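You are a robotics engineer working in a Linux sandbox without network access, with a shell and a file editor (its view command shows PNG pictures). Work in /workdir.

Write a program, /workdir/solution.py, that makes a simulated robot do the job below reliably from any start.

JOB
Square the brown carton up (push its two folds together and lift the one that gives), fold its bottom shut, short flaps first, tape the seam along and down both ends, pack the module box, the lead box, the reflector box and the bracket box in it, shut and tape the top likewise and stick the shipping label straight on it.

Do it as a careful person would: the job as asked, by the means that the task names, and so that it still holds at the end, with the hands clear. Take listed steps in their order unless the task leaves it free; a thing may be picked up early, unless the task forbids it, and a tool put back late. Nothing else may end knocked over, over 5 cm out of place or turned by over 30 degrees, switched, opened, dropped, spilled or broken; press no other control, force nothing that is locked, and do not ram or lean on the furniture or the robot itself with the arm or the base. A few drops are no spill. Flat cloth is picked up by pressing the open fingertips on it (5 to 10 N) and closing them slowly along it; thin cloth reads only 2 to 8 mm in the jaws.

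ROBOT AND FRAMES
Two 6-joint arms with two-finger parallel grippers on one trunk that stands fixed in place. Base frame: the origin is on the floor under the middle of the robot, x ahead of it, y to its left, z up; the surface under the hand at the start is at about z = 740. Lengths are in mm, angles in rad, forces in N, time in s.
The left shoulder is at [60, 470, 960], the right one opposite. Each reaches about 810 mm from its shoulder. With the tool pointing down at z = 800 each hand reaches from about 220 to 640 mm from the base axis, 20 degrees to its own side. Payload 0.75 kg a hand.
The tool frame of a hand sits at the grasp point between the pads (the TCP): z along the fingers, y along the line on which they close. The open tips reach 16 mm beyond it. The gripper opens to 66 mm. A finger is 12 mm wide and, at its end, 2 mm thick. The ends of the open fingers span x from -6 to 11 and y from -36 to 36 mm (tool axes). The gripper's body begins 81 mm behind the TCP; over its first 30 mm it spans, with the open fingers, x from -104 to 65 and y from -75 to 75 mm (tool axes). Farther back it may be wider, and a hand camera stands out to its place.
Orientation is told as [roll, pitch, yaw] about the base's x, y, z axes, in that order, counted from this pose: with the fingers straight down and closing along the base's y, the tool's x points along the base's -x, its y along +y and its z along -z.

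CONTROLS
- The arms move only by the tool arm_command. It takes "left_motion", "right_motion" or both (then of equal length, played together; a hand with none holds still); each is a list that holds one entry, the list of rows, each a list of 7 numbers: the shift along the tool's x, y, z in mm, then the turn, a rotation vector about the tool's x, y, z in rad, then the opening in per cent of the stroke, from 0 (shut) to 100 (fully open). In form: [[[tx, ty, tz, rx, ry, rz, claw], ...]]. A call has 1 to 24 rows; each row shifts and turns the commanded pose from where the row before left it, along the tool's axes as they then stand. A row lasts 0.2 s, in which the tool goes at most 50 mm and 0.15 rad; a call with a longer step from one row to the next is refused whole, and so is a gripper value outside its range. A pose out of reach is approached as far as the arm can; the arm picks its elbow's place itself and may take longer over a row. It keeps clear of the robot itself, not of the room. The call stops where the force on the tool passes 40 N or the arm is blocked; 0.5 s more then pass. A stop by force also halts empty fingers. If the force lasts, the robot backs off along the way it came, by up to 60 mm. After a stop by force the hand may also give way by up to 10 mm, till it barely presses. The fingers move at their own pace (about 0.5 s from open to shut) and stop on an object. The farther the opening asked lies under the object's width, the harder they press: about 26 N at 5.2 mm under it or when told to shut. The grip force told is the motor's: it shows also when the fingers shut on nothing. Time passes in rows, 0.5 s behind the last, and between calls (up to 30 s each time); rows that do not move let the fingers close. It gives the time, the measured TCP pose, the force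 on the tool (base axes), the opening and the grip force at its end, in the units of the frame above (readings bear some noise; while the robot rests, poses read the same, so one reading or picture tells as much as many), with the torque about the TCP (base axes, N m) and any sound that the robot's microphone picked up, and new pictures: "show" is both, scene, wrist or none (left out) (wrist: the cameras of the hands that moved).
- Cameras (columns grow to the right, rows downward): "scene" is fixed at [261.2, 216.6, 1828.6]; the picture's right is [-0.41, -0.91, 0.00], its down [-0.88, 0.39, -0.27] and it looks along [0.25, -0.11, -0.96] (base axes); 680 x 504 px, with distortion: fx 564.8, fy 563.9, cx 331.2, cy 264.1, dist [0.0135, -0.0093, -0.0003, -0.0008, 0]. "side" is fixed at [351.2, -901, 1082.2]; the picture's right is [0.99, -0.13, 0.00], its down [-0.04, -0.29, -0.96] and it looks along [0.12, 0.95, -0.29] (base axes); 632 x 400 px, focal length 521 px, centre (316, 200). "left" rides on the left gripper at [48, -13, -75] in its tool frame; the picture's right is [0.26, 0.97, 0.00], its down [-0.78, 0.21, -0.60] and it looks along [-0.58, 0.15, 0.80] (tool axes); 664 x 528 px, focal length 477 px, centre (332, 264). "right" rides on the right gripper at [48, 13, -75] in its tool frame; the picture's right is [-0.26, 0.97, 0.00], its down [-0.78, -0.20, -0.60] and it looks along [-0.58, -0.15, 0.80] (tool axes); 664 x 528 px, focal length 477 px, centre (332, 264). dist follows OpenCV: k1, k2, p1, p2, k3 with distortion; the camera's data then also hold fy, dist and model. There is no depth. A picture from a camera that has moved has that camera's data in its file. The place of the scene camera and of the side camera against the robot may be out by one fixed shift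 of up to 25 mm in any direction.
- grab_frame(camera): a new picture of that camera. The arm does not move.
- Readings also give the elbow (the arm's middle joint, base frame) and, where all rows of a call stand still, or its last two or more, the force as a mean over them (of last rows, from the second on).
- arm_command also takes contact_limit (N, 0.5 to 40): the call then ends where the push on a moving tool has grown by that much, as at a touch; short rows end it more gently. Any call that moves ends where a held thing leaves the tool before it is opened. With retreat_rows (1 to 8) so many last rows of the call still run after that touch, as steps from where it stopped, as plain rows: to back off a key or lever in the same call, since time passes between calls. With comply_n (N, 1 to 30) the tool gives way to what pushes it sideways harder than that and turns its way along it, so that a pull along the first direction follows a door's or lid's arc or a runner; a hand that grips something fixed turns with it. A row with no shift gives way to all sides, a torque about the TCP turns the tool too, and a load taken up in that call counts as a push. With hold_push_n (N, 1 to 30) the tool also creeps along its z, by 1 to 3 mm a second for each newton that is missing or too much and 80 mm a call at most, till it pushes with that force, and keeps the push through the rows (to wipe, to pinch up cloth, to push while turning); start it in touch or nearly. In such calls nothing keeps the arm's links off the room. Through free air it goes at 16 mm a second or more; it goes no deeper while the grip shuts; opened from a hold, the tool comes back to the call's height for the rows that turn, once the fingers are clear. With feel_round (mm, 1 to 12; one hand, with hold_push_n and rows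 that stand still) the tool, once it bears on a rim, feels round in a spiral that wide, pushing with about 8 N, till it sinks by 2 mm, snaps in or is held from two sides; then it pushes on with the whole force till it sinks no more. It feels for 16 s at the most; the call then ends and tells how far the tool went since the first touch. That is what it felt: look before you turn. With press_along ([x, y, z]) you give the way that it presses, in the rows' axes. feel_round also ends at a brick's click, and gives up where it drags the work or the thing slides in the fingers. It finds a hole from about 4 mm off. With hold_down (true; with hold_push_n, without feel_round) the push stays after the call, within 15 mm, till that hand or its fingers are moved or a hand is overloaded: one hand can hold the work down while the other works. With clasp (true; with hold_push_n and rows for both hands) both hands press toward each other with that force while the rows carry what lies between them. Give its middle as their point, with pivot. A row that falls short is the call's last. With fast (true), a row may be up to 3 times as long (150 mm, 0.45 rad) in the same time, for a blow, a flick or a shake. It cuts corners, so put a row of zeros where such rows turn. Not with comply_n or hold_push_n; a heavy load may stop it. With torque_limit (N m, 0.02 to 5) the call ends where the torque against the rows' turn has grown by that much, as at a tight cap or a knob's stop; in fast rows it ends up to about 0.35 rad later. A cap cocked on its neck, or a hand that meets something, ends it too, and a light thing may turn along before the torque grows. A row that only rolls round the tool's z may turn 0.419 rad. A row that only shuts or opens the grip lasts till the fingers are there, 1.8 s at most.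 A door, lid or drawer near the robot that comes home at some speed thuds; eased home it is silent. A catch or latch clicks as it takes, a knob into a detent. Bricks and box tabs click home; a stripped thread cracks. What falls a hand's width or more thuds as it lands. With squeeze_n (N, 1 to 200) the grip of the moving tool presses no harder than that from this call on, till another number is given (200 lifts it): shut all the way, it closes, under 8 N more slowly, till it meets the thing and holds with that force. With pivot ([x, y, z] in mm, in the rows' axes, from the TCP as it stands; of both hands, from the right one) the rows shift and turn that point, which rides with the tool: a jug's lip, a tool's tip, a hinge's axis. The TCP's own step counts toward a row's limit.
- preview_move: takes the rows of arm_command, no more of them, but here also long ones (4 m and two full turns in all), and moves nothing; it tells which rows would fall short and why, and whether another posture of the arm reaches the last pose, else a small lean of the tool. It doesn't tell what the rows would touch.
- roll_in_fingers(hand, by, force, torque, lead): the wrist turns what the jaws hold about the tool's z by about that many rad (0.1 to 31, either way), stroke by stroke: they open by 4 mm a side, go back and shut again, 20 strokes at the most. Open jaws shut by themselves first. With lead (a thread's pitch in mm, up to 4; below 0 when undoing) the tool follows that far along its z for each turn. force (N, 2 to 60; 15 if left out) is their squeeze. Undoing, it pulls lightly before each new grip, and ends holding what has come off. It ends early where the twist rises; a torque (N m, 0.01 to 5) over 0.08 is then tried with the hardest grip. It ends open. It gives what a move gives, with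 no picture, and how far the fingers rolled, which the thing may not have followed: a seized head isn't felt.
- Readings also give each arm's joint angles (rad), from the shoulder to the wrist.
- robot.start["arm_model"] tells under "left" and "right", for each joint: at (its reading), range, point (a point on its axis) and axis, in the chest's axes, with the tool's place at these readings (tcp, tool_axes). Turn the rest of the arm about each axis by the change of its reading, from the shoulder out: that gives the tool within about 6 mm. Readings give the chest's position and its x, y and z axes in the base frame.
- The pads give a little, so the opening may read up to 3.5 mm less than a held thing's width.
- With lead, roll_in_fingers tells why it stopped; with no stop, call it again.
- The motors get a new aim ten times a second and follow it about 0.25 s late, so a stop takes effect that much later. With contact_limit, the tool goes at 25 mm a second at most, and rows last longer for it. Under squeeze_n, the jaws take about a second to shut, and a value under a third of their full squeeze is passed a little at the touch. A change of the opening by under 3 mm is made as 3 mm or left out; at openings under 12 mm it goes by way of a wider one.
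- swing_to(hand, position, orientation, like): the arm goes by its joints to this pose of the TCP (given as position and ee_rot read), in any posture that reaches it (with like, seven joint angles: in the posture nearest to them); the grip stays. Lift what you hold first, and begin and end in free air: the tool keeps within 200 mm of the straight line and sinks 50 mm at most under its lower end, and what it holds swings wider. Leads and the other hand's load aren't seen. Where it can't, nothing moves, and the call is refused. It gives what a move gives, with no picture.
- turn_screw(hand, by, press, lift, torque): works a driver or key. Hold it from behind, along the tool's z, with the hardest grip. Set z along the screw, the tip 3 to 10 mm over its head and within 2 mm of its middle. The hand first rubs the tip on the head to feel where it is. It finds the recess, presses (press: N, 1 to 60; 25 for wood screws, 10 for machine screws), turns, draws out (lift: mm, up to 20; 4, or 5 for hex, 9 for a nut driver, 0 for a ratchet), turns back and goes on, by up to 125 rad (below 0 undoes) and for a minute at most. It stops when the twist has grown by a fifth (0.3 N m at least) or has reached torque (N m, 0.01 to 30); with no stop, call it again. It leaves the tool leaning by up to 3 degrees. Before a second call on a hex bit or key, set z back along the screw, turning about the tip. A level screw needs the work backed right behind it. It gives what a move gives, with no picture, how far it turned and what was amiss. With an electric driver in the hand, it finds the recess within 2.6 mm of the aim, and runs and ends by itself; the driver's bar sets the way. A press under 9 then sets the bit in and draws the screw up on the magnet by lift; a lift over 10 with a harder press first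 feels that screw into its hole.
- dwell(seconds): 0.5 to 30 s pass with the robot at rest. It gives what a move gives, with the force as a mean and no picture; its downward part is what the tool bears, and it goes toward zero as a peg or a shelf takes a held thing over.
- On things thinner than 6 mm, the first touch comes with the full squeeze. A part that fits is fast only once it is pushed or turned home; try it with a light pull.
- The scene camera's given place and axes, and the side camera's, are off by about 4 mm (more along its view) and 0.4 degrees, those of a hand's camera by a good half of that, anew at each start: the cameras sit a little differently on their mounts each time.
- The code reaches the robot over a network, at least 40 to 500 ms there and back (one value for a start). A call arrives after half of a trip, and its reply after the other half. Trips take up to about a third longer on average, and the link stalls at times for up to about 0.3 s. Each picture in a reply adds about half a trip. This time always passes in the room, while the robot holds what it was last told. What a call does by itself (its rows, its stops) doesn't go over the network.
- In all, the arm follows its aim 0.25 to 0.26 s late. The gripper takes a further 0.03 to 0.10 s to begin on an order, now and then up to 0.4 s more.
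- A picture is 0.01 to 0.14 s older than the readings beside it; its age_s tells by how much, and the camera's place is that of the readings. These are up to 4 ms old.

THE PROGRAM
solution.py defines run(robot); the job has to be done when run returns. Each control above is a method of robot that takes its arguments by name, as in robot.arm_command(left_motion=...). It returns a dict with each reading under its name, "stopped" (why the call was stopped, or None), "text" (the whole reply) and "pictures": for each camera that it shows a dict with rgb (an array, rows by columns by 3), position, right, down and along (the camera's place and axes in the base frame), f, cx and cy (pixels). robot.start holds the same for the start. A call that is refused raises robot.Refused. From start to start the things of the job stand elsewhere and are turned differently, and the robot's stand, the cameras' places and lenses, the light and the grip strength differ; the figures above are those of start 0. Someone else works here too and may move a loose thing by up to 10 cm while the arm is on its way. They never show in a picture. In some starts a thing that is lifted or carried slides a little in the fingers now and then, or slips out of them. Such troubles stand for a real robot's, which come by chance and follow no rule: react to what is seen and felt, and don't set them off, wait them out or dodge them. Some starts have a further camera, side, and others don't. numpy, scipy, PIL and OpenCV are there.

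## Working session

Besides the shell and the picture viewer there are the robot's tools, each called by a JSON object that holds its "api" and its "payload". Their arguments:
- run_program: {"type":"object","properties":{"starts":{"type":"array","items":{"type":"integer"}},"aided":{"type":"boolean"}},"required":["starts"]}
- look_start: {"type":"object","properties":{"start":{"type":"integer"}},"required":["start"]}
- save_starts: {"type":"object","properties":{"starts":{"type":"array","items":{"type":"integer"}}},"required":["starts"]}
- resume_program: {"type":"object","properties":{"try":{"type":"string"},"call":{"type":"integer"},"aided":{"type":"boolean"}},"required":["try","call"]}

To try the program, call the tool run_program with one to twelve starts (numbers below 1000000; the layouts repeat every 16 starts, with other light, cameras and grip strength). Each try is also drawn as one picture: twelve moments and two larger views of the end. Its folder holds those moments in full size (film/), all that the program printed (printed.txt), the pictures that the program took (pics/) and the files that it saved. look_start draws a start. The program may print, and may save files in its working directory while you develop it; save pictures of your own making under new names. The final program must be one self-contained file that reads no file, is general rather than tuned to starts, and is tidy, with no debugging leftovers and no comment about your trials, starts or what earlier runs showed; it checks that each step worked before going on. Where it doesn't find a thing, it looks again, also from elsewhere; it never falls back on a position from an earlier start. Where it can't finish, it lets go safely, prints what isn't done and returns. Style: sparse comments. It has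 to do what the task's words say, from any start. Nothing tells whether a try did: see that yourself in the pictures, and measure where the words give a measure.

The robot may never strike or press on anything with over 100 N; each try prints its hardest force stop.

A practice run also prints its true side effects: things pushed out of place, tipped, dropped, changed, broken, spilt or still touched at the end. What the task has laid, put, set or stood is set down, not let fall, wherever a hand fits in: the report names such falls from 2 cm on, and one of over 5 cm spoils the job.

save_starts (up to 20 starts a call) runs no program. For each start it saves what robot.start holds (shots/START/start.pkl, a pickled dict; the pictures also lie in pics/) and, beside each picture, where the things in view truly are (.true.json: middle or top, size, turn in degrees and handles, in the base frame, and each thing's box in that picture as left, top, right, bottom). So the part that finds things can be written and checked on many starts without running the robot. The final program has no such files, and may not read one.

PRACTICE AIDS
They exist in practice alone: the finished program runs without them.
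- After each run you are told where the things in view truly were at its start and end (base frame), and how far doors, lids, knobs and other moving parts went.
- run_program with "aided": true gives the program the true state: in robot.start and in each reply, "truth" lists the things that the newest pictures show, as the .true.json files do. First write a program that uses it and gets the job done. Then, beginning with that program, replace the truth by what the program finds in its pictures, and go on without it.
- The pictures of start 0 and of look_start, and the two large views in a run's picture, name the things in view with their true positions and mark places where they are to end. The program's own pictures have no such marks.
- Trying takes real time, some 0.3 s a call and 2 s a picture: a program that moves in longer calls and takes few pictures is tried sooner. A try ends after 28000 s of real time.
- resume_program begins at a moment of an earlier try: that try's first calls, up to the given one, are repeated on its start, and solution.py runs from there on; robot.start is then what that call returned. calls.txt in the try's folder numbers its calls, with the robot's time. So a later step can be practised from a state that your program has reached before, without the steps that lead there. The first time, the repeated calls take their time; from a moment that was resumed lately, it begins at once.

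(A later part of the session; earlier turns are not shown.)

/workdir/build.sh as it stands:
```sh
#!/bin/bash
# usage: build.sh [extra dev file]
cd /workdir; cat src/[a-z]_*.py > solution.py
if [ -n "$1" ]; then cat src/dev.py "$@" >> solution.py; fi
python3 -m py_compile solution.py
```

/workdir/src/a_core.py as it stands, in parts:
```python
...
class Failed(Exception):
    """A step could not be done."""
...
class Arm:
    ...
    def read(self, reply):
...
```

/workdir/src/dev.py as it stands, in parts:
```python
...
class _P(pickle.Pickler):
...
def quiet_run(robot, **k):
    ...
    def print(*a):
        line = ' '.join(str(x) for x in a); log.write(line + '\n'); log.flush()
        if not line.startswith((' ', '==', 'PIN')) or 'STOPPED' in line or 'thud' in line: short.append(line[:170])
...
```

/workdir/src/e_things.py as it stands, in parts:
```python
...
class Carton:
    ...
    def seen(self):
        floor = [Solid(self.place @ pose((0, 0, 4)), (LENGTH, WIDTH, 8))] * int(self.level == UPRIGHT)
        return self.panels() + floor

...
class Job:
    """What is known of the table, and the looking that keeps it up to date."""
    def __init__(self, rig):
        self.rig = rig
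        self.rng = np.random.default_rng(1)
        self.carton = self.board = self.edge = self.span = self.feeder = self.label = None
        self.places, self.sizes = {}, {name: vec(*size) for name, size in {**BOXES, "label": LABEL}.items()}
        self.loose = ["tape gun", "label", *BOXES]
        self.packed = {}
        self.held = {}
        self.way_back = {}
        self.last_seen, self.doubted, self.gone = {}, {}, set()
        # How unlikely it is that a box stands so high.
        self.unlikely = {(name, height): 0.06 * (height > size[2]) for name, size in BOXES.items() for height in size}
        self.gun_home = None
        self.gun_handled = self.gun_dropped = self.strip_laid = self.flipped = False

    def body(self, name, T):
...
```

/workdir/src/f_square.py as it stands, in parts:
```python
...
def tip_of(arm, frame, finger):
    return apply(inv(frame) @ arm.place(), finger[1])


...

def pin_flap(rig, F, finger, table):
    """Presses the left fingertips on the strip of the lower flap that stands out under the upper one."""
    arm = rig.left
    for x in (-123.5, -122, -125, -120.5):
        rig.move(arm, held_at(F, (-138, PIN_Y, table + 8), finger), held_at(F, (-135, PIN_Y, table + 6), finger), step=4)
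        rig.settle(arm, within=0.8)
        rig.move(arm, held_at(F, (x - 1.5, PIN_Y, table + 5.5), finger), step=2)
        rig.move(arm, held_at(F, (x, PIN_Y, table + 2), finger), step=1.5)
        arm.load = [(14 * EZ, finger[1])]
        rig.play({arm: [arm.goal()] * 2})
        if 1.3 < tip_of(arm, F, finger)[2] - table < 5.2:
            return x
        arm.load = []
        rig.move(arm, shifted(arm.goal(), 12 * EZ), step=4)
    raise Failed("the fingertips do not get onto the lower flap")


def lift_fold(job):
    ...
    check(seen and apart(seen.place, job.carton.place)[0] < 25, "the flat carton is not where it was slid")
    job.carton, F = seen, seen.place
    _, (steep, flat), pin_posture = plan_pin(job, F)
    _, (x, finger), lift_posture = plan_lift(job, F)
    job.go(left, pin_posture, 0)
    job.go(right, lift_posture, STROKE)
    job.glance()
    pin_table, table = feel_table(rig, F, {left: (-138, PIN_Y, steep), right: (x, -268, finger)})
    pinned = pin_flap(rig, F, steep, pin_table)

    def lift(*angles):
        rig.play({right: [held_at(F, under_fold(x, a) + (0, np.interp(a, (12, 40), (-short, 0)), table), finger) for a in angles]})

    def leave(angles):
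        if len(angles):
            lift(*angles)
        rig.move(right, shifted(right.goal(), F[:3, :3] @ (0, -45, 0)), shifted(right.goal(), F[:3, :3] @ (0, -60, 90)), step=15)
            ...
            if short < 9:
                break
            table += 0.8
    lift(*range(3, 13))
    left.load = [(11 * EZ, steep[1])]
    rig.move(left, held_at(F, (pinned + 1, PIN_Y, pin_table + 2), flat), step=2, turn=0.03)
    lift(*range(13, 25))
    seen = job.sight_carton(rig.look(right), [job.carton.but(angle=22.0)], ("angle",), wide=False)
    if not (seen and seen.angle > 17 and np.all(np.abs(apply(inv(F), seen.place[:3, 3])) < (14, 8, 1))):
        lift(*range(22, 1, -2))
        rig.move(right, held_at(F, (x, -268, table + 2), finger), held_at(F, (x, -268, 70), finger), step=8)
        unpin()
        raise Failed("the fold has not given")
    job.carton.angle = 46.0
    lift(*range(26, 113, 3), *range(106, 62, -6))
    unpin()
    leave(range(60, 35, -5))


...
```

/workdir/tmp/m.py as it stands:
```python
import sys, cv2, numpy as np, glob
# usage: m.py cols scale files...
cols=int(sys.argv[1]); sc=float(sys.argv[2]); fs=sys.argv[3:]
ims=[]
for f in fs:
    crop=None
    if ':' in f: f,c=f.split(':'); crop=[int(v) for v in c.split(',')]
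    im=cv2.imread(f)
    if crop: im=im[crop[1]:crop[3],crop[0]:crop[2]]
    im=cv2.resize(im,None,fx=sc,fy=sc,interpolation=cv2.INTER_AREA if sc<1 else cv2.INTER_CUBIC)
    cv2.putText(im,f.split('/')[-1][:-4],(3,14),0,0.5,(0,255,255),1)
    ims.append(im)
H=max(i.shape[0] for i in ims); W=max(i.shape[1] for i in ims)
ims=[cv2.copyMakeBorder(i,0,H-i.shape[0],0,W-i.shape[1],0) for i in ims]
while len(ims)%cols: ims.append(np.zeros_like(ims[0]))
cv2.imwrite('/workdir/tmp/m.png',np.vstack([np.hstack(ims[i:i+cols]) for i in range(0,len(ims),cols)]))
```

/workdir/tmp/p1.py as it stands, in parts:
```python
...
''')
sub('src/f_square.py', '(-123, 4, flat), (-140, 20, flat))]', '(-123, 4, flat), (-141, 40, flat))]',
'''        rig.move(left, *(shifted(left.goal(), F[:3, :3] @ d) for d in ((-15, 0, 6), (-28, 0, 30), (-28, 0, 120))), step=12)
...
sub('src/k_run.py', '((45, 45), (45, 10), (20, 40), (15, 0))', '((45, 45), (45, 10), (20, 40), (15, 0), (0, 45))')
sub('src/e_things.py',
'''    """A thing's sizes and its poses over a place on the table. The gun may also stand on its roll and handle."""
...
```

{"api": "resume_program", "payload": {"try": "129_start165", "call": 125, "aided": true}}

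```text
start 165: the program ran to its end; ended at 167 s after 4 calls; force stops 0; side effects: wp carton front bottom is still touched; picture: runs/131_start165/film.png
truly, at the start (base frame, mm): brown carton middle [397.0, 156.0, 742.0], turned -86.0 degrees; module box middle [350.0, 440.0, 758.0], turned -79.0 degrees; brown carton inside top [352.0, 153.0, 818.0], turned -86.0 degrees; lead box middle [591.0, 152.0, 755.0], turned 21.0 degrees; reflector box middle [460.0, 347.0, 751.0], turned 139.0 degrees; bracket box middle [334.0, -355.0, 756.0], turned 131.0 degrees; shipping label middle [569.0, 412.0, 815.0], turned -98.0 degrees; brown carton back bottom flap middle [318.0, 1.0, 751.0], turned to 0.0 degrees (shut 90.0, open 0.0); brown carton back wall middle [407.0, 7.0, 751.0], turned to 178.0 degrees (shut 90.0, open 0.0); brown carton front bottom flap middle [308.0, 151.0, 742.0], turned to 0.0 degrees (shut 90.0, open 0.0); brown carton left bottom flap middle [310.0, 186.0, 748.0], turned to 0.0 degrees (shut 90.0, open 0.0); brown carton back top flap middle [495.0, 13.0, 751.0], turned to 0.0 degrees (shut 90.0, open 0.0); brown carton left wall middle [395.0, 191.0, 748.0], turned to 2.0 degrees (shut 90.0, open 0.0); brown carton front top flap middle [485.0, 162.0, 742.0], turned to 0.0 degrees (shut 90.0, open 0.0); brown carton left top flap middle [479.0, 197.0, 748.0], turned to 0.0 degrees (shut 90.0, open 0.0); red tape gun middle [492.0, -162.0, 769.0], turned 10.0 degrees
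truly, at the end (base frame, mm): brown carton middle [470.0, 171.0, 742.0], turned -90.0 degrees; module box middle [350.0, 440.0, 758.0], turned -79.0 degrees; brown carton inside top [425.0, 171.0, 818.0], turned -90.0 degrees; lead box middle [453.0, 606.0, 755.0], turned 66.0 degrees; reflector box middle [460.0, 347.0, 751.0], turned 139.0 degrees; bracket box middle [334.0, -355.0, 756.0], turned 131.0 degrees; shipping label middle [569.0, 412.0, 815.0], turned -98.0 degrees; brown carton front bottom flap middle [381.0, 170.0, 742.0], turned to -0.2 degrees (shut 90.0, open 0.0); brown carton left bottom flap middle [384.0, 205.0, 748.0], turned to 0.0 degrees (shut 90.0, open 0.0); brown carton right bottom flap middle [386.0, -15.0, 744.0], turned to -0.0 degrees (shut 90.0, open 0.0); brown carton back bottom flap middle [382.0, 20.0, 751.0], turned to 0.0 degrees (shut 90.0, open 0.0); brown carton left wall middle [469.0, 206.0, 748.0], turned to 2.0 degrees (shut 90.0, open 0.0); brown carton back wall middle [471.0, 21.0, 751.0], turned to 178.0 degrees (shut 90.0, open 0.0); red tape gun middle [492.0, -162.0, 769.0], turned 10.0 degrees; brown carton back top flap middle [560.0, 22.0, 751.0], turned to 0.0 degrees (shut 90.0, open 0.0); brown carton front top flap middle [559.0, 172.0, 742.0], turned to 0.0 degrees (shut 90.0, open 0.0)
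truly, parts that move: brown carton back bottom flap turns from 90 (shut) to 0 (open) degrees: 0 at the start, 0 to 0 on the way, 0 at the end; brown carton back wall turns from 90 (shut) to 0 (open) degrees: 178 at the start, 178 to 178 on the way, 178 at the end; brown carton front bottom flap turns from 90 (shut) to 0 (open) degrees: 0 at the start, -0.2 to 0.1 on the way, -0.2 at the end; brown carton left bottom flap turns from 90 (shut) to 0 (open) degrees: 0 at the start, 0 to 0 on the way, 0 at the end; brown carton back top flap turns from 90 (shut) to 0 (open) degrees: 0 at the start, 0 to 0 on the way, 0 at the end; brown carton left wall turns from 90 (shut) to 0 (open) degrees: 2 at the start, 2 to 2 on the way, 2 at the end; brown carton front top flap turns from 90 (shut) to 0 (open) degrees: 0 at the start, 0 to 0 on the way, 0 at the end; brown carton left top flap turns from 90 (shut) to 0 (open) degrees: 0 at the start, 0 to 0 on the way, 0 at the end
time 165.3
left_position [330.2, 145.8, 757.9]
left_contact_force [-8.9, 7.7, 28.4]
right_position [359.8, -76.1, 779.1]
right_contact_force [-2.3, -4.6, 11.0]
[('left_position', [330.3, 145.7, 757.8]), ('left_contact_force', [-8.3, 7.7, 29.2]), ('right_position', [359.8, -76.1, 779.0]), ('right_contact_force', [-2.5, -4.9, 12.5])]
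[('brown carton', [470.0, 171.0, 742.0], -90.0, None), ('brown carton front bottom flap', [381.0, 170.0, 742.0], None, -0.2), ('brown carton left wall', [469.0, 206.0, 748.0], None, 2.0)]
```

{"api": "resume_program", "payload": {"try": "129_start165", "call": 146, "aided": true}}

```text
start 165: the program ran to its end; ended at 189 s after 4 calls; force stops 0; side effects: wp carton right bottom is still touched; wp carton front bottom is still touched; picture: runs/132_start165/film.png
truly, at the start (base frame, mm): brown carton middle [397.0, 156.0, 742.0], turned -86.0 degrees; module box middle [350.0, 440.0, 758.0], turned -79.0 degrees; brown carton inside top [352.0, 153.0, 818.0], turned -86.0 degrees; lead box middle [591.0, 152.0, 755.0], turned 21.0 degrees; reflector box middle [460.0, 347.0, 751.0], turned 139.0 degrees; bracket box middle [334.0, -355.0, 756.0], turned 131.0 degrees; shipping label middle [569.0, 412.0, 815.0], turned -98.0 degrees; brown carton back bottom flap middle [318.0, 1.0, 751.0], turned to 0.0 degrees (shut 90.0, open 0.0); brown carton back wall middle [407.0, 7.0, 751.0], turned to 178.0 degrees (shut 90.0, open 0.0); brown carton front bottom flap middle [308.0, 151.0, 742.0], turned to 0.0 degrees (shut 90.0, open 0.0); brown carton left bottom flap middle [310.0, 186.0, 748.0], turned to 0.0 degrees (shut 90.0, open 0.0); brown carton back top flap middle [495.0, 13.0, 751.0], turned to 0.0 degrees (shut 90.0, open 0.0); brown carton left wall middle [395.0, 191.0, 748.0], turned to 2.0 degrees (shut 90.0, open 0.0); brown carton front top flap middle [485.0, 162.0, 742.0], turned to 0.0 degrees (shut 90.0, open 0.0); brown carton left top flap middle [479.0, 197.0, 748.0], turned to 0.0 degrees (shut 90.0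, open 0.0); red tape gun middle [492.0, -162.0, 769.0], turned 10.0 degrees
truly, at the end (base frame, mm): brown carton middle [471.0, 172.0, 744.0], turned -90.0 degrees; module box middle [350.0, 440.0, 758.0], turned -79.0 degrees; brown carton inside top [427.0, 172.0, 821.0], turned -90.0 degrees; lead box middle [453.0, 606.0, 755.0], turned 66.0 degrees; reflector box middle [460.0, 347.0, 751.0], turned 139.0 degrees; bracket box middle [334.0, -355.0, 756.0], turned 131.0 degrees; shipping label middle [569.0, 412.0, 815.0], turned -98.0 degrees; brown carton front bottom flap middle [382.0, 171.0, 744.0], turned to -2.3 degrees (shut 90.0, open 0.0); brown carton right bottom flap middle [386.0, -8.0, 775.0], turned to 1.8 degrees (shut 90.0, open 0.0); brown carton left bottom flap middle [386.0, 213.0, 776.0], turned to 0.0 degrees (shut 90.0, open 0.0); brown carton back bottom flap middle [383.0, 32.0, 805.0], turned to -0.6 degrees (shut 90.0, open 0.0); brown carton right wall middle [471.0, -9.0, 773.0], turned to 21.4 degrees (shut 90.0, open 0.0); brown carton back wall middle [472.0, 33.0, 804.0], turned to 158.6 degrees (shut 90.0, open 0.0); brown carton left wall middle [471.0, 213.0, 775.0], turned to 21.4 degrees (shut 90.0, open 0.0); red tape gun middle [492.0, -162.0, 769.0], turned 10.0 degrees; brown carton right top flap middle [556.0, -8.0, 772.0], turned to -0.0 degrees (shut 90.0, open 0.0)
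truly, parts that move: brown carton back bottom flap turns from 90 (shut) to 0 (open) degrees: 0 at the start, -0.6 to 0 on the way, -0.6 at the end; brown carton back wall turns from 90 (shut) to 0 (open) degrees: 178 at the start, 158.6 to 178 on the way, 158.6 at the end; brown carton front bottom flap turns from 90 (shut) to 0 (open) degrees: 0 at the start, -2.3 to 0 on the way, -2.3 at the end; brown carton left bottom flap turns from 90 (shut) to 0 (open) degrees: 0 at the start, 0 to 0 on the way, 0 at the end; brown carton back top flap turns from 90 (shut) to 0 (open) degrees: 0 at the start, 0 to 0 on the way, 0 at the end; brown carton left wall turns from 90 (shut) to 0 (open) degrees: 2 at the start, 2 to 21.4 on the way, 21.4 at the end; brown carton front top flap turns from 90 (shut) to 0 (open) degrees: 0 at the start, 0 to 0.2 on the way, 0.2 at the end; brown carton left top flap turns from 90 (shut) to 0 (open) degrees: 0 at the start, 0 to 0 on the way, 0 at the end
time 187.8
left_position [325.7, 145.1, 752.1]
left_contact_force [0.0, -0.6, 18.4]
right_position [358.0, -53.2, 828.4]
right_contact_force [0.2, -3.5, -6.3]
[('left_position', [325.7, 145.1, 752.1]), ('left_contact_force', [0.6, -1.4, 18.1]), ('right_position', [358.2, -52.7, 829.2]), ('right_contact_force', [0.2, -4.1, -6.5])]
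[('brown carton', [471.0, 172.0, 744.0], -90.0, None), ('brown carton front bottom flap', [382.0, 171.0, 744.0], None, -2.3), ('brown carton left wall', [471.0, 213.0, 775.0], None, 21.4)]
```

{"api": "resume_program", "payload": {"try": "129_start165", "call": 147, "aided": true}}

```text
start 165: the program ran to its end; ended at 194 s after 4 calls; force stops 0; side effects: wp carton right bottom is still touched; wp carton front bottom is still touched; picture: runs/133_start165/film.png
truly, at the start (base frame, mm): brown carton middle [397.0, 156.0, 742.0], turned -86.0 degrees; module box middle [350.0, 440.0, 758.0], turned -79.0 degrees; brown carton inside top [352.0, 153.0, 818.0], turned -86.0 degrees; lead box middle [591.0, 152.0, 755.0], turned 21.0 degrees; reflector box middle [460.0, 347.0, 751.0], turned 139.0 degrees; bracket box middle [334.0, -355.0, 756.0], turned 131.0 degrees; shipping label middle [569.0, 412.0, 815.0], turned -98.0 degrees; brown carton back bottom flap middle [318.0, 1.0, 751.0], turned to 0.0 degrees (shut 90.0, open 0.0); brown carton back wall middle [407.0, 7.0, 751.0], turned to 178.0 degrees (shut 90.0, open 0.0); brown carton front bottom flap middle [308.0, 151.0, 742.0], turned to 0.0 degrees (shut 90.0, open 0.0); brown carton left bottom flap middle [310.0, 186.0, 748.0], turned to 0.0 degrees (shut 90.0, open 0.0); brown carton back top flap middle [495.0, 13.0, 751.0], turned to 0.0 degrees (shut 90.0, open 0.0); brown carton left wall middle [395.0, 191.0, 748.0], turned to 2.0 degrees (shut 90.0, open 0.0); brown carton front top flap middle [485.0, 162.0, 742.0], turned to 0.0 degrees (shut 90.0, open 0.0); brown carton left top flap middle [479.0, 197.0, 748.0], turned to 0.0 degrees (shut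 90.0, open 0.0); red tape gun middle [492.0, -162.0, 769.0], turned 10.0 degrees
truly, at the end (base frame, mm): brown carton middle [471.0, 172.0, 743.0], turned -90.0 degrees; module box middle [350.0, 440.0, 758.0], turned -79.0 degrees; lead box middle [453.0, 606.0, 755.0], turned 66.0 degrees; reflector box middle [460.0, 347.0, 751.0], turned 139.0 degrees; bracket box middle [334.0, -355.0, 756.0], turned 131.0 degrees; shipping label middle [569.0, 412.0, 815.0], turned -98.0 degrees; brown carton front bottom flap middle [382.0, 171.0, 743.0], turned to -1.2 degrees (shut 90.0, open 0.0); brown carton back bottom flap middle [383.0, 140.0, 895.0], turned to -0.8 degrees (shut 90.0, open 0.0); brown carton right bottom flap middle [387.0, 48.0, 820.0], turned to 6.0 degrees (shut 90.0, open 0.0); brown carton left bottom flap middle [386.0, 268.0, 819.0], turned to 0.0 degrees (shut 90.0, open 0.0); brown carton back wall middle [472.0, 141.0, 894.0], turned to 102.6 degrees (shut 90.0, open 0.0); brown carton right wall middle [472.0, 44.0, 819.0], turned to 77.4 degrees (shut 90.0, open 0.0); brown carton left wall middle [471.0, 268.0, 818.0], turned to 77.4 degrees (shut 90.0, open 0.0); brown carton right top flap middle [556.0, 45.0, 818.0], turned to -0.0 degrees (shut 90.0, open 0.0); brown carton back top flap middle [560.0, 141.0, 893.0], turned to 0.0 degrees (shut 90.0, open 0.0); brown carton front top flap middle [559.0, 172.0, 743.0], turned to 0.2 degrees (shut 90.0, open 0.0)
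truly, parts that move: brown carton back bottom flap turns from 90 (shut) to 0 (open) degrees: 0 at the start, -0.8 to 0 on the way, -0.8 at the end; brown carton back wall turns from 90 (shut) to 0 (open) degrees: 178 at the start, 102.6 to 178 on the way, 102.6 at the end; brown carton front bottom flap turns from 90 (shut) to 0 (open) degrees: 0 at the start, -2.3 to 0 on the way, -1.2 at the end; brown carton left bottom flap turns from 90 (shut) to 0 (open) degrees: 0 at the start, 0 to 0 on the way, 0 at the end; brown carton back top flap turns from 90 (shut) to 0 (open) degrees: 0 at the start, 0 to 0 on the way, 0 at the end; brown carton left wall turns from 90 (shut) to 0 (open) degrees: 2 at the start, 2 to 77.4 on the way, 77.4 at the end; brown carton front top flap turns from 90 (shut) to 0 (open) degrees: 0 at the start, 0 to 0.2 on the way, 0.2 at the end; brown carton left top flap turns from 90 (shut) to 0 (open) degrees: 0 at the start, 0 to 0 on the way, 0 at the end
time 192.5
left_position [325.6, 145.1, 752.1]
left_contact_force [0.5, -1.9, 17.6]
right_position [356.8, 49.0, 912.7]
right_contact_force [-5.3, -10.6, -1.0]
[('left_position', [325.6, 145.1, 752.1]), ('left_contact_force', [0.4, -0.9, 16.5]), ('right_position', [356.9, 49.3, 912.8]), ('right_contact_force', [-5.1, -10.4, -0.5])]
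[('brown carton', [471.0, 172.0, 743.0], -90.0, None), ('brown carton front bottom flap', [382.0, 171.0, 743.0], None, -1.2), ('brown carton left wall', [471.0, 268.0, 818.0], None, 77.4)]
```

{"api": "resume_program", "payload": {"try": "129_start165", "call": 148, "aided": true}}

```text
start 165: the program ran to its end; ended at 198 s after 4 calls; force stops 0; side effects: none; picture: runs/134_start165/film.png
truly, at the start (base frame, mm): brown carton middle [397.0, 156.0, 742.0], turned -86.0 degrees; module box middle [350.0, 440.0, 758.0], turned -79.0 degrees; brown carton inside top [352.0, 153.0, 818.0], turned -86.0 degrees; lead box middle [591.0, 152.0, 755.0], turned 21.0 degrees; reflector box middle [460.0, 347.0, 751.0], turned 139.0 degrees; bracket box middle [334.0, -355.0, 756.0], turned 131.0 degrees; shipping label middle [569.0, 412.0, 815.0], turned -98.0 degrees; brown carton back bottom flap middle [318.0, 1.0, 751.0], turned to 0.0 degrees (shut 90.0, open 0.0); brown carton back wall middle [407.0, 7.0, 751.0], turned to 178.0 degrees (shut 90.0, open 0.0); brown carton front bottom flap middle [308.0, 151.0, 742.0], turned to 0.0 degrees (shut 90.0, open 0.0); brown carton left bottom flap middle [310.0, 186.0, 748.0], turned to 0.0 degrees (shut 90.0, open 0.0); brown carton back top flap middle [495.0, 13.0, 751.0], turned to 0.0 degrees (shut 90.0, open 0.0); brown carton left wall middle [395.0, 191.0, 748.0], turned to 2.0 degrees (shut 90.0, open 0.0); brown carton front top flap middle [485.0, 162.0, 742.0], turned to 0.0 degrees (shut 90.0, open 0.0); brown carton left top flap middle [479.0, 197.0, 748.0], turned to 0.0 degrees (shut 90.0, open 0.0); red tape gun middle [492.0, -162.0, 769.0], turned 10.0 degrees
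truly, at the end (base frame, mm): brown carton middle [499.0, 247.0, 742.0], turned -101.0 degrees; module box middle [350.0, 440.0, 758.0], turned -79.0 degrees; brown carton inside top [455.0, 256.0, 818.0], turned -101.0 degrees; lead box middle [453.0, 606.0, 755.0], turned 66.0 degrees; reflector box middle [477.0, 396.0, 751.0], turned 168.0 degrees; bracket box middle [334.0, -355.0, 756.0], turned 131.0 degrees; shipping label middle [569.0, 412.0, 815.0], turned -98.0 degrees; brown carton back bottom flap middle [385.0, 128.0, 803.0], turned to -0.8 degrees (shut 90.0, open 0.0); brown carton right bottom flap middle [381.0, 87.0, 771.0], turned to 1.1 degrees (shut 90.0, open 0.0); brown carton front bottom flap middle [412.0, 264.0, 742.0], turned to 0.7 degrees (shut 90.0, open 0.0); brown carton back wall middle [472.0, 111.0, 802.0], turned to 157.8 degrees (shut 90.0, open 0.0); brown carton right wall middle [465.0, 70.0, 770.0], turned to 22.2 degrees (shut 90.0, open 0.0); brown carton left bottom flap middle [423.0, 304.0, 774.0], turned to 0.0 degrees (shut 90.0, open 0.0); brown carton left wall middle [507.0, 288.0, 774.0], turned to 22.2 degrees (shut 90.0, open 0.0); brown carton right top flap middle [548.0, 54.0, 770.0], turned to -0.0 degrees (shut 90.0, open 0.0); brown carton back top flap middle [560.0, 94.0, 802.0], turned to 0.0 degrees (shut 90.0, open 0.0)
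truly, parts that move: brown carton back bottom flap turns from 90 (shut) to 0 (open) degrees: 0 at the start, -0.8 to 0 on the way, -0.8 at the end; brown carton back wall turns from 90 (shut) to 0 (open) degrees: 178 at the start, 102.8 to 178 on the way, 157.8 at the end; brown carton front bottom flap turns from 90 (shut) to 0 (open) degrees: 0 at the start, -2.3 to 0.7 on the way, 0.7 at the end; brown carton left bottom flap turns from 90 (shut) to 0 (open) degrees: 0 at the start, 0 to 0 on the way, 0 at the end; brown carton back top flap turns from 90 (shut) to 0 (open) degrees: 0 at the start, 0 to 0 on the way, 0 at the end; brown carton left wall turns from 90 (shut) to 0 (open) degrees: 2 at the start, 2 to 77.2 on the way, 22.2 at the end; brown carton front top flap turns from 90 (shut) to 0 (open) degrees: 0 at the start, 0 to 0 on the way, 0 at the end; brown carton left top flap turns from 90 (shut) to 0 (open) degrees: 0 at the start, 0 to 0 on the way, 0 at the end
time 196.7
left_position [325.6, 145.1, 752.0]
left_contact_force [0.6, -1.3, 17.2]
right_position [354.4, 15.7, 900.6]
right_contact_force [6.5, 7.5, -2.3]
[('left_position', [325.6, 145.1, 752.0]), ('left_contact_force', [-0.1, -0.4, 17.5]), ('right_position', [353.7, 15.1, 900.2]), ('right_contact_force', [6.6, 7.9, -2.0])]
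[('brown carton', [499.0, 247.0, 742.0], -101.0, None), ('brown carton front bottom flap', [412.0, 264.0, 742.0], None, 0.7), ('brown carton left wall', [507.0, 288.0, 774.0], None, 22.2)]
```

```bash
cd /workdir && ls runs/13[1-4]_start165/pics | grep png | tr '\n' ' '; python3 tmp/m.py 4 0.62 $(for r in 131 132 133 134; do ls runs/${r}_start165/pics/*left.png | tail -1; done) $(for r in 131 132 133 134; do ls runs/${r}_start165/pics/*scene.png | tail -1; done)
```

```text
151_left.png 152_side.png 153_scene.png 174_right.png 176_left.png 177_side.png 178_scene.png 178_left.png 179_side.png 180_scene.png 180_left.png 181_side.png 182_scene.png 
```

View /workdir/tmp/m.png

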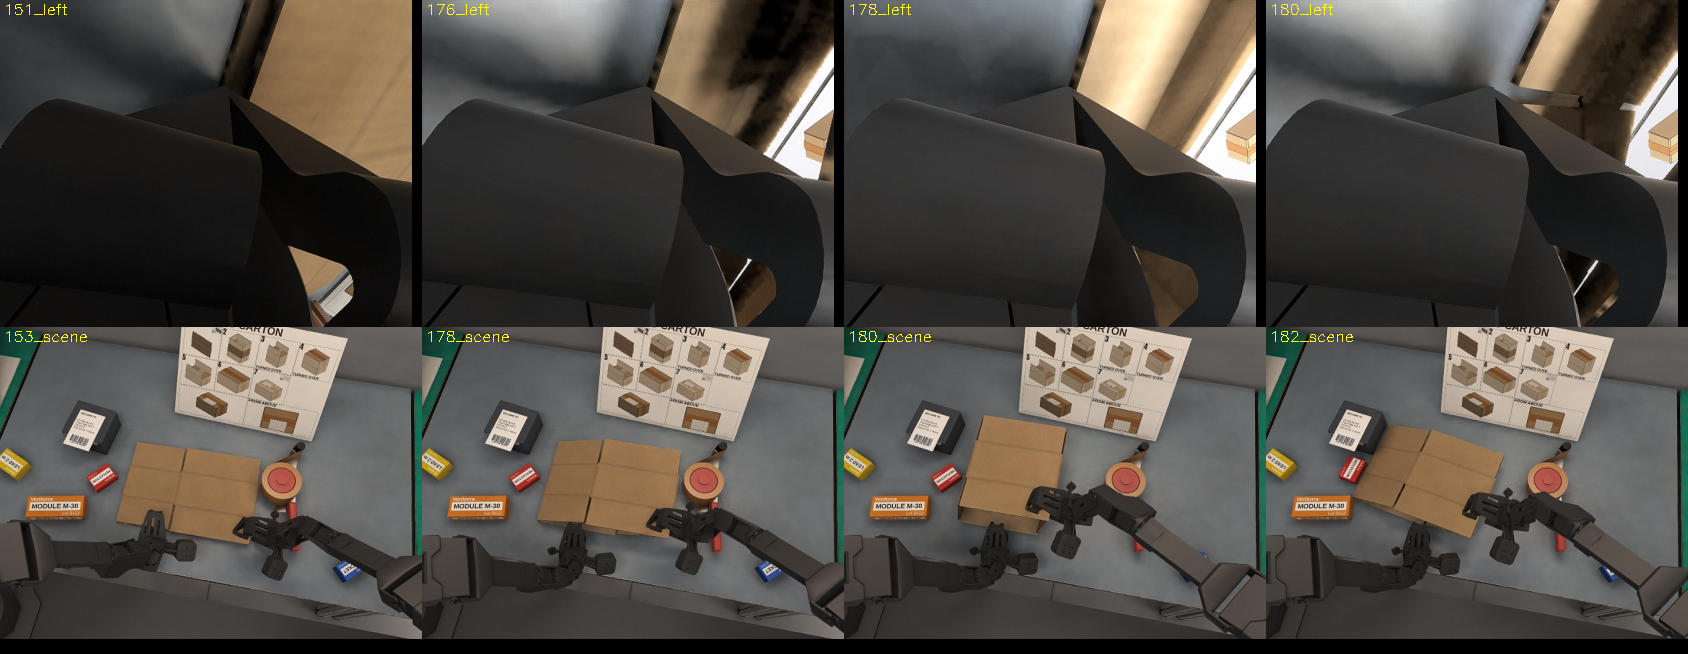

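```bash
cd /workdir && cat tmp/ed.py; python3 - <<'E'
def sub(path, a, b):
    s=open(path).read(); assert s.count(a)==1, (a, s.count(a)); open(path,'w').write(s.replace(a,b))
f='src/f_square.py'
sub(f,'def pin_flap(rig, F, finger, table):','def pin_flap(rig, F, finger, table, deeper):')
sub(f,'for x in (-123.5, -122, -125, -120.5):','for x in vec(-123.5, -122, -125, -120.5) + deeper:')
sub(f,'pinned = pin_flap(rig, F, steep, pin_table)','pinned = pin_flap(rig, F, steep, pin_table, job.pin_deeper)')
sub(f,'''    if not (seen and seen.angle > 17 and''','''    on_flap = tip_of(left, F, flat)[2] - pin_table > 1.2
    job.pin_deeper += 1.2 * (not on_flap)
    if not (on_flap and seen and seen.angle > 17 and''')
sub(f,'raise Failed("the fold has not given")','raise Failed("the fold has not given" if on_flap else "the fingertips have slid off the lower flap")')
sub('src/e_things.py','        self.gun_home = None\n','        self.gun_home = None\n        self.pin_deeper = 0.0\n')
E
cat > tmp/x6.py <<'E'
_init = Job.__init__
def init(job, rig):
    _init(job, rig); job.pin_deeper = -1.8
Job.__init__ = init
_pin_flap = pin_flap
def pin_flap(rig, F, finger, table, deeper):
    x = _pin_flap(rig, F, finger, table, deeper)
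    print('PIN', deeper, x, tip_of(rig.left, F, finger) - (0, 0, table)); return x
def run(robot): quiet_run(robot, tries=4, until=4)
E
./build.sh tmp/x6.py
```

```text
def sub(path, *pairs):
    path='/workdir/'+path; s=open(path).read()
    for a,b in zip(pairs[::2],pairs[1::2]):
        assert s.count(a)==1,(path,s.count(a),a)
        s=s.replace(a,b)
    open(path,'w').write(s)
def between(path,a,b,new):
    path='/workdir/'+path; s=open(path).read(); i=s.index(a); j=s.index(b,i) if b else len(s)
    open(path,'w').write(s[:i]+new+s[j:])
```

{"api": "run_program", "payload": {"starts": [165,117,112,153,143,151]}}

```text
start 165: the program ran to its end; ended at 273 s after 194 calls; force stops 0; side effects: none; picture: runs/135_start165/film.png
truly, at the start (base frame, mm): brown carton middle [397.0, 156.0, 742.0], turned -86.0 degrees; module box middle [350.0, 440.0, 758.0], turned -79.0 degrees; brown carton inside top [352.0, 153.0, 818.0], turned -86.0 degrees; lead box middle [591.0, 152.0, 755.0], turned 21.0 degrees; reflector box middle [460.0, 347.0, 751.0], turned 139.0 degrees; bracket box middle [334.0, -355.0, 756.0], turned 131.0 degrees; shipping label middle [569.0, 412.0, 815.0], turned -98.0 degrees; brown carton back bottom flap middle [318.0, 1.0, 751.0], turned to 0.0 degrees (shut 90.0, open 0.0); brown carton back wall middle [407.0, 7.0, 751.0], turned to 178.0 degrees (shut 90.0, open 0.0); brown carton front bottom flap middle [308.0, 151.0, 742.0], turned to 0.0 degrees (shut 90.0, open 0.0); brown carton left bottom flap middle [310.0, 186.0, 748.0], turned to 0.0 degrees (shut 90.0, open 0.0); brown carton back top flap middle [495.0, 13.0, 751.0], turned to 0.0 degrees (shut 90.0, open 0.0); brown carton left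 wall middle [395.0, 191.0, 748.0], turned to 2.0 degrees (shut 90.0, open 0.0); brown carton front top flap middle [485.0, 162.0, 742.0], turned to 0.0 degrees (shut 90.0, open 0.0); brown carton left top flap middle [479.0, 197.0, 748.0], turned to 0.0 degrees (shut 90.0, open 0.0); red tape gun middle [492.0, -162.0, 769.0], turned 10.0 degrees
truly, at the end (base frame, mm): brown carton middle [331.0, 122.0, 866.0], turned -110.0 degrees; module box middle [350.0, 440.0, 758.0], turned -79.0 degrees; brown carton inside top [403.0, 96.0, 911.0], turned -110.0 degrees; lead box middle [455.0, 603.0, 755.0], turned 66.0 degrees; reflector box middle [460.0, 347.0, 751.0], turned 139.0 degrees; bracket box middle [334.0, -355.0, 756.0], turned 131.0 degrees; shipping label middle [569.0, 412.0, 815.0], turned -98.0 degrees
truly, parts that move: brown carton back bottom flap turns from 90 (shut) to 0 (open) degrees: 0 at the start, -7.5 to 0 on the way, -0.3 at the end; brown carton back wall turns from 90 (shut) to 0 (open) degrees: 178 at the start, 57.1 to 178 on the way, 92.6 at the end; brown carton front bottom flap turns from 90 (shut) to 0 (open) degrees: 0 at the start, -2.5 to 0.1 on the way, -0.1 at the end; brown carton left bottom flap turns from 90 (shut) to 0 (open) degrees: 0 at the start, 0 to 0 on the way, 0 at the end; brown carton back top flap turns from 90 (shut) to 0 (open) degrees: 0 at the start, 0 to 0 on the way, -0 at the end; brown carton left wall turns from 90 (shut) to 0 (open) degrees: 2 at the start, 2 to 122.9 on the way, 87.4 at the end; brown carton front top flap turns from 90 (shut) to 0 (open) degrees: 0 at the start, 0 to 1.4 on the way, 1 at the end; brown carton left top flap turns from 90 (shut) to 0 (open) degrees: 0 at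 the start, 0 to 0 on the way, 0 at the end

start 117: the program ran to its end; ended at 295 s after 213 calls; force stops 0; side effects: none; picture: runs/135_start117/film.png
truly, at the start (base frame, mm): brown carton middle [397.0, 156.0, 742.0], turned -86.0 degrees; module box middle [350.0, 440.0, 758.0], turned -79.0 degrees; brown carton inside top [352.0, 154.0, 818.0], turned -86.0 degrees; lead box middle [591.0, 153.0, 755.0], turned 21.0 degrees; reflector box middle [460.0, 347.0, 751.0], turned 139.0 degrees; bracket box middle [334.0, -355.0, 756.0], turned 131.0 degrees; shipping label middle [568.0, 412.0, 815.0], turned -98.0 degrees; brown carton back bottom flap middle [318.0, 1.0, 751.0], turned to 0.0 degrees (shut 90.0, open 0.0); brown carton back wall middle [407.0, 7.0, 751.0], turned to 178.0 degrees (shut 90.0, open 0.0); brown carton front bottom flap middle [308.0, 151.0, 742.0], turned to 0.0 degrees (shut 90.0, open 0.0); brown carton left bottom flap middle [310.0, 186.0, 748.0], turned to 0.0 degrees (shut 90.0, open 0.0); brown carton back top flap middle [495.0, 13.0, 751.0], turned to 0.0 degrees (shut 90.0, open 0.0); label feeder middle [594.0, 409.0, 777.0], turned -98.0 degrees; brown carton left wall middle [394.0, 192.0, 748.0], turned to 2.0 degrees (shut 90.0, open 0.0); brown carton front top flap middle [485.0, 162.0, 742.0], turned to 0.0 degrees (shut 90.0, open 0.0); red tape gun middle [492.0, -162.0, 769.0], turned 10.0 degrees
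truly, at the end (base frame, mm): brown carton middle [328.0, 119.0, 866.0], turned -112.0 degrees; module box middle [350.0, 440.0, 758.0], turned -79.0 degrees; brown carton inside top [399.0, 90.0, 911.0], turned -112.0 degrees; lead box middle [453.0, 605.0, 755.0], turned 65.0 degrees; reflector box middle [460.0, 347.0, 751.0], turned 139.0 degrees; bracket box middle [334.0, -355.0, 756.0], turned 131.0 degrees; shipping label middle [568.0, 412.0, 815.0], turned -98.0 degrees
truly, parts that move: brown carton back bottom flap turns from 90 (shut) to 0 (open) degrees: 0 at the start, -7.5 to 0 on the way, -0.4 at the end; brown carton back wall turns from 90 (shut) to 0 (open) degrees: 178 at the start, 54 to 178 on the way, 87.4 at the end; brown carton front bottom flap turns from 90 (shut) to 0 (open) degrees: 0 at the start, -0.6 to 0.1 on the way, -0.1 at the end; brown carton left bottom flap turns from 90 (shut) to 0 (open) degrees: 0 at the start, 0 to 0 on the way, 0 at the end; brown carton back top flap turns from 90 (shut) to 0 (open) degrees: 0 at the start, -0.1 to 0.3 on the way, -0.1 at the end; brown carton left wall turns from 90 (shut) to 0 (open) degrees: 2 at the start, 2 to 126 on the way, 92.6 at the end; brown carton front top flap turns from 90 (shut) to 0 (open) degrees: 0 at the start, 0 to 1.3 on the way, 0.8 at the end; brown carton left top flap turns from 90 (shut) to 0 (open) degrees: 0 at the start, 0 to 0 on the way, 0 at the end

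start 112: the program ran to its end; ended at 370 s after 217 calls; force stops 0; side effects: none; picture: runs/135_start112/film.png
truly, at the start (base frame, mm): brown carton middle [414.0, 85.0, 742.0], turned -65.0 degrees; module box middle [348.0, 312.0, 758.0], turned -66.0 degrees; brown carton inside top [374.0, 66.0, 818.0], turned -65.0 degrees; lead box middle [496.0, 306.0, 755.0], turned 88.0 degrees; reflector box middle [594.0, 490.0, 751.0], turned -179.0 degrees; bracket box middle [415.0, -430.0, 756.0], turned 11.0 degrees; shipping label middle [661.0, 228.0, 815.0], turned -91.0 degrees; brown carton back bottom flap middle [398.0, -89.0, 751.0], turned to 0.0 degrees (shut 90.0, open 0.0); brown carton right bottom flap middle [416.0, -119.0, 744.0], turned to -0.0 degrees (shut 90.0, open 0.0); brown carton back wall middle [478.0, -51.0, 751.0], turned to 178.0 degrees (shut 90.0, open 0.0); brown carton front bottom flap middle [334.0, 47.0, 742.0], turned to 0.0 degrees (shut 90.0, open 0.0); brown carton left bottom flap middle [322.0, 80.0, 748.0], turned to 0.0 degrees (shut 90.0, open 0.0); red tape gun middle [470.0, -245.0, 769.0], turned 14.0 degrees; brown carton left wall middle [399.0, 116.0, 748.0], turned to 2.0 degrees (shut 90.0, open 0.0); brown carton back top flap middle [558.0, -13.0, 751.0], turned to 0.0 degrees (shut 90.0, open 0.0); brown carton front top flap middle [494.0, 123.0, 742.0], turned to 0.0 degrees (shut 90.0, open 0.0)
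truly, at the end (base frame, mm): brown carton middle [335.0, 63.0, 866.0], turned -111.0 degrees; module box middle [348.0, 312.0, 758.0], turned -66.0 degrees; brown carton inside top [406.0, 35.0, 911.0], turned -111.0 degrees; lead box middle [496.0, 306.0, 755.0], turned 88.0 degrees; reflector box middle [594.0, 490.0, 751.0], turned -179.0 degrees; bracket box middle [415.0, -430.0, 756.0], turned 11.0 degrees; shipping label middle [661.0, 228.0, 815.0], turned -91.0 degrees
truly, parts that move: brown carton back bottom flap turns from 90 (shut) to 0 (open) degrees: 0 at the start, -7.4 to 0 on the way, 0 at the end; brown carton right bottom flap turns from 90 (shut) to 0 (open) degrees: -0 at the start, -0 to 5.3 on the way, 1.2 at the end; brown carton back wall turns from 90 (shut) to 0 (open) degrees: 178 at the start, 55.5 to 178 on the way, 90.8 at the end; brown carton front bottom flap turns from 90 (shut) to 0 (open) degrees: 0 at the start, -0.7 to 0.1 on the way, -0.1 at the end; brown carton left bottom flap turns from 90 (shut) to 0 (open) degrees: 0 at the start, 0 to 0 on the way, 0 at the end; brown carton left wall turns from 90 (shut) to 0 (open) degrees: 2 at the start, 2 to 124.5 on the way, 89.2 at the end; brown carton back top flap turns from 90 (shut) to 0 (open) degrees: 0 at the start, 0 to 0 on the way, 0 at the end; brown carton front top flap turns from 90 (shut) to 0 (open) degrees: 0 at the start, 0 to 1.9 on the way, 1 at the end

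start 153: the program ran to its end; ended at 259 s after 177 calls; force stops 0; side effects: none; picture: runs/135_start153/film.png
truly, at the start (base frame, mm): brown carton middle [430.0, 44.0, 742.0], turned -101.0 degrees; module box middle [310.0, 286.0, 758.0], turned 111.0 degrees; brown carton inside top [386.0, 52.0, 818.0], turned -101.0 degrees; lead box middle [417.0, 284.0, 755.0], turned -106.0 degrees; reflector box middle [403.0, 440.0, 751.0], turned -19.0 degrees; bracket box middle [435.0, -485.0, 756.0], turned 88.0 degrees; shipping label middle [600.0, 293.0, 815.0], turned -91.0 degrees; brown carton back bottom flap middle [315.0, -87.0, 751.0], turned to 0.0 degrees (shut 90.0, open 0.0); brown carton back wall middle [402.0, -104.0, 751.0], turned to 178.0 degrees (shut 90.0, open 0.0); brown carton right bottom flap middle [312.0, -123.0, 744.0], turned to -0.0 degrees (shut 90.0, open 0.0); brown carton right wall middle [396.0, -138.0, 744.0], turned to 2.0 degrees (shut 90.0, open 0.0); brown carton front bottom flap middle [342.0, 60.0, 742.0], turned to 0.0 degrees (shut 90.0, open 0.0); brown carton back top flap middle [489.0, -120.0, 751.0], turned to 0.0 degrees (shut 90.0, open 0.0); brown carton left bottom flap middle [352.0, 94.0, 748.0], turned to 0.0 degrees (shut 90.0, open 0.0); brown carton left wall middle [436.0, 78.0, 748.0], turned to 2.0 degrees (shut 90.0, open 0.0); brown carton front top flap middle [517.0, 27.0, 742.0], turned to 0.0 degrees (shut 90.0, open 0.0)
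truly, at the end (base frame, mm): brown carton middle [332.0, 57.0, 866.0], turned -111.0 degrees; module box middle [310.0, 286.0, 758.0], turned 111.0 degrees; brown carton inside top [404.0, 30.0, 911.0], turned -111.0 degrees; lead box middle [417.0, 284.0, 755.0], turned -106.0 degrees; reflector box middle [403.0, 440.0, 751.0], turned -19.0 degrees; bracket box middle [435.0, -485.0, 756.0], turned 88.0 degrees; shipping label middle [600.0, 293.0, 815.0], turned -91.0 degrees
truly, parts that move: brown carton back bottom flap turns from 90 (shut) to 0 (open) degrees: 0 at the start, -6.9 to 0 on the way, -0.2 at the end; brown carton back wall turns from 90 (shut) to 0 (open) degrees: 178 at the start, 55.5 to 178 on the way, 91.1 at the end; brown carton right bottom flap turns from 90 (shut) to 0 (open) degrees: -0 at the start, -0 to 5.6 on the way, 1.2 at the end; brown carton right wall turns from 90 (shut) to 0 (open) degrees: 2 at the start, 2 to 124.5 on the way, 88.9 at the end; brown carton front bottom flap turns from 90 (shut) to 0 (open) degrees: 0 at the start, -1.2 to 0.1 on the way, -0.1 at the end; brown carton back top flap turns from 90 (shut) to 0 (open) degrees: 0 at the start, 0 to 0.2 on the way, 0.2 at the end; brown carton left bottom flap turns from 90 (shut) to 0 (open) degrees: 0 at the start, 0 to 0.3 on the way, 0.3 at the end; brown carton left wall turns from 90 (shut) to 0 (open) degrees: 2 at the start, 2 to 124.5 on the way, 88.9 at the end

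start 143: the program ran to its end; ended at 270 s after 191 calls; force stops 0; side effects: none; picture: runs/135_start143/film.png
truly, at the start (base frame, mm): brown carton middle [449.0, 54.0, 742.0], turned -92.0 degrees; module box middle [278.0, 418.0, 758.0], turned -91.0 degrees; brown carton inside top [404.0, 56.0, 818.0], turned -92.0 degrees; lead box middle [460.0, 279.0, 755.0], turned -127.0 degrees; reflector box middle [390.0, 435.0, 751.0], turned -119.0 degrees; bracket box middle [369.0, -460.0, 756.0], turned -141.0 degrees; shipping label middle [600.0, 267.0, 815.0], turned -97.0 degrees; brown carton back bottom flap middle [354.0, -92.0, 751.0], turned to 0.0 degrees (shut 90.0, open 0.0); brown carton back wall middle [443.0, -96.0, 751.0], turned to 178.0 degrees (shut 90.0, open 0.0); brown carton front bottom flap middle [360.0, 57.0, 742.0], turned to 0.0 degrees (shut 90.0, open 0.0); label feeder middle [626.0, 264.0, 777.0], turned -97.0 degrees; brown carton left bottom flap middle [365.0, 92.0, 748.0], turned to 0.0 degrees (shut 90.0, open 0.0); brown carton left wall middle [450.0, 89.0, 748.0], turned to 2.0 degrees (shut 90.0, open 0.0); brown carton back top flap middle [531.0, -99.0, 751.0], turned to 0.0 degrees (shut 90.0, open 0.0); brown carton front top flap middle [537.0, 50.0, 742.0], turned to 0.0 degrees (shut 90.0, open 0.0); brown carton left top flap middle [535.0, 86.0, 748.0], turned to 0.0 degrees (shut 90.0, open 0.0)
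truly, at the end (base frame, mm): brown carton middle [328.0, 68.0, 866.0], turned -117.0 degrees; module box middle [278.0, 418.0, 758.0], turned -91.0 degrees; brown carton inside top [397.0, 34.0, 911.0], turned -117.0 degrees; lead box middle [460.0, 279.0, 755.0], turned -127.0 degrees; reflector box middle [390.0, 435.0, 751.0], turned -119.0 degrees; bracket box middle [369.0, -460.0, 756.0], turned -141.0 degrees; shipping label middle [600.0, 267.0, 815.0], turned -97.0 degrees
truly, parts that move: brown carton back bottom flap turns from 90 (shut) to 0 (open) degrees: 0 at the start, -8.2 to 0.1 on the way, 0.1 at the end; brown carton back wall turns from 90 (shut) to 0 (open) degrees: 178 at the start, 56.4 to 178 on the way, 92.8 at the end; brown carton front bottom flap turns from 90 (shut) to 0 (open) degrees: 0 at the start, -1.5 to 0.1 on the way, 0.1 at the end; brown carton left bottom flap turns from 90 (shut) to 0 (open) degrees: 0 at the start, 0 to 0.4 on the way, 0.4 at the end; brown carton left wall turns from 90 (shut) to 0 (open) degrees: 2 at the start, 2 to 123.6 on the way, 87.2 at the end; brown carton back top flap turns from 90 (shut) to 0 (open) degrees: 0 at the start, 0 to 0.3 on the way, 0.3 at the end; brown carton front top flap turns from 90 (shut) to 0 (open) degrees: 0 at the start, 0 to 2 on the way, 0.7 at the end; brown carton left top flap turns from 90 (shut) to 0 (open) degrees: 0 at the start, -1 to 0.4 on the way, -1 at the end

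start 151: the program ran to its end; ended at 321 s after 174 calls; force stops 0; side effects: none; picture: runs/135_start151/film.png
truly, at the start (base frame, mm): brown carton middle [390.0, 10.0, 742.0], turned -75.0 degrees; module box middle [347.0, 305.0, 758.0], turned -90.0 degrees; brown carton inside top [347.0, -2.0, 818.0], turned -75.0 degrees; lead box middle [455.0, 212.0, 755.0], turned -175.0 degrees; reflector box middle [412.0, 448.0, 751.0], turned 27.0 degrees; bracket box middle [306.0, -480.0, 756.0], turned -87.0 degrees; shipping label middle [574.0, 325.0, 815.0], turned -119.0 degrees; label feeder middle [596.0, 312.0, 777.0], turned -119.0 degrees; brown carton left top flap middle [462.0, 66.0, 748.0], turned to 0.0 degrees (shut 90.0, open 0.0); brown carton left wall middle [380.0, 44.0, 748.0], turned to 2.0 degrees (shut 90.0, open 0.0); brown carton left bottom flap middle [298.0, 21.0, 748.0], turned to 0.0 degrees (shut 90.0, open 0.0); brown carton front bottom flap middle [304.0, -14.0, 742.0], turned to 0.0 degrees (shut 90.0, open 0.0); brown carton back bottom flap middle [344.0, -158.0, 751.0], turned to 0.0 degrees (shut 90.0, open 0.0); brown carton front top flap middle [475.0, 33.0, 742.0], turned to 0.0 degrees (shut 90.0, open 0.0); brown carton back wall middle [429.0, -135.0, 751.0], turned to 178.0 degrees (shut 90.0, open 0.0); brown carton back top flap middle [515.0, -111.0, 751.0], turned to 0.0 degrees (shut 90.0, open 0.0)
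truly, at the end (base frame, mm): brown carton middle [327.0, 33.0, 866.0], turned -111.0 degrees; module box middle [347.0, 305.0, 758.0], turned -90.0 degrees; brown carton inside top [399.0, 5.0, 911.0], turned -111.0 degrees; lead box middle [455.0, 212.0, 755.0], turned -175.0 degrees; reflector box middle [412.0, 448.0, 751.0], turned 27.0 degrees; bracket box middle [306.0, -480.0, 756.0], turned -87.0 degrees; shipping label middle [574.0, 325.0, 815.0], turned -119.0 degrees
truly, parts that move: brown carton left top flap turns from 90 (shut) to 0 (open) degrees: 0 at the start, -1.4 to 0 on the way, -1.3 at the end; brown carton left wall turns from 90 (shut) to 0 (open) degrees: 2 at the start, 2 to 123.7 on the way, 88.7 at the end; brown carton left bottom flap turns from 90 (shut) to 0 (open) degrees: 0 at the start, 0 to 0 on the way, 0 at the end; brown carton front bottom flap turns from 90 (shut) to 0 (open) degrees: 0 at the start, -1 to 0.2 on the way, 0.2 at the end; brown carton back bottom flap turns from 90 (shut) to 0 (open) degrees: 0 at the start, -7.8 to 0 on the way, -0.7 at the end; brown carton front top flap turns from 90 (shut) to 0 (open) degrees: 0 at the start, 0 to 1.4 on the way, 0.9 at the end; brown carton back wall turns from 90 (shut) to 0 (open) degrees: 178 at the start, 56.3 to 178 on the way, 91.3 at the end; brown carton back top flap turns from 90 (shut) to 0 (open) degrees: 0 at the start, -0.1 to 0.2 on the way, -0.1 at the end
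```

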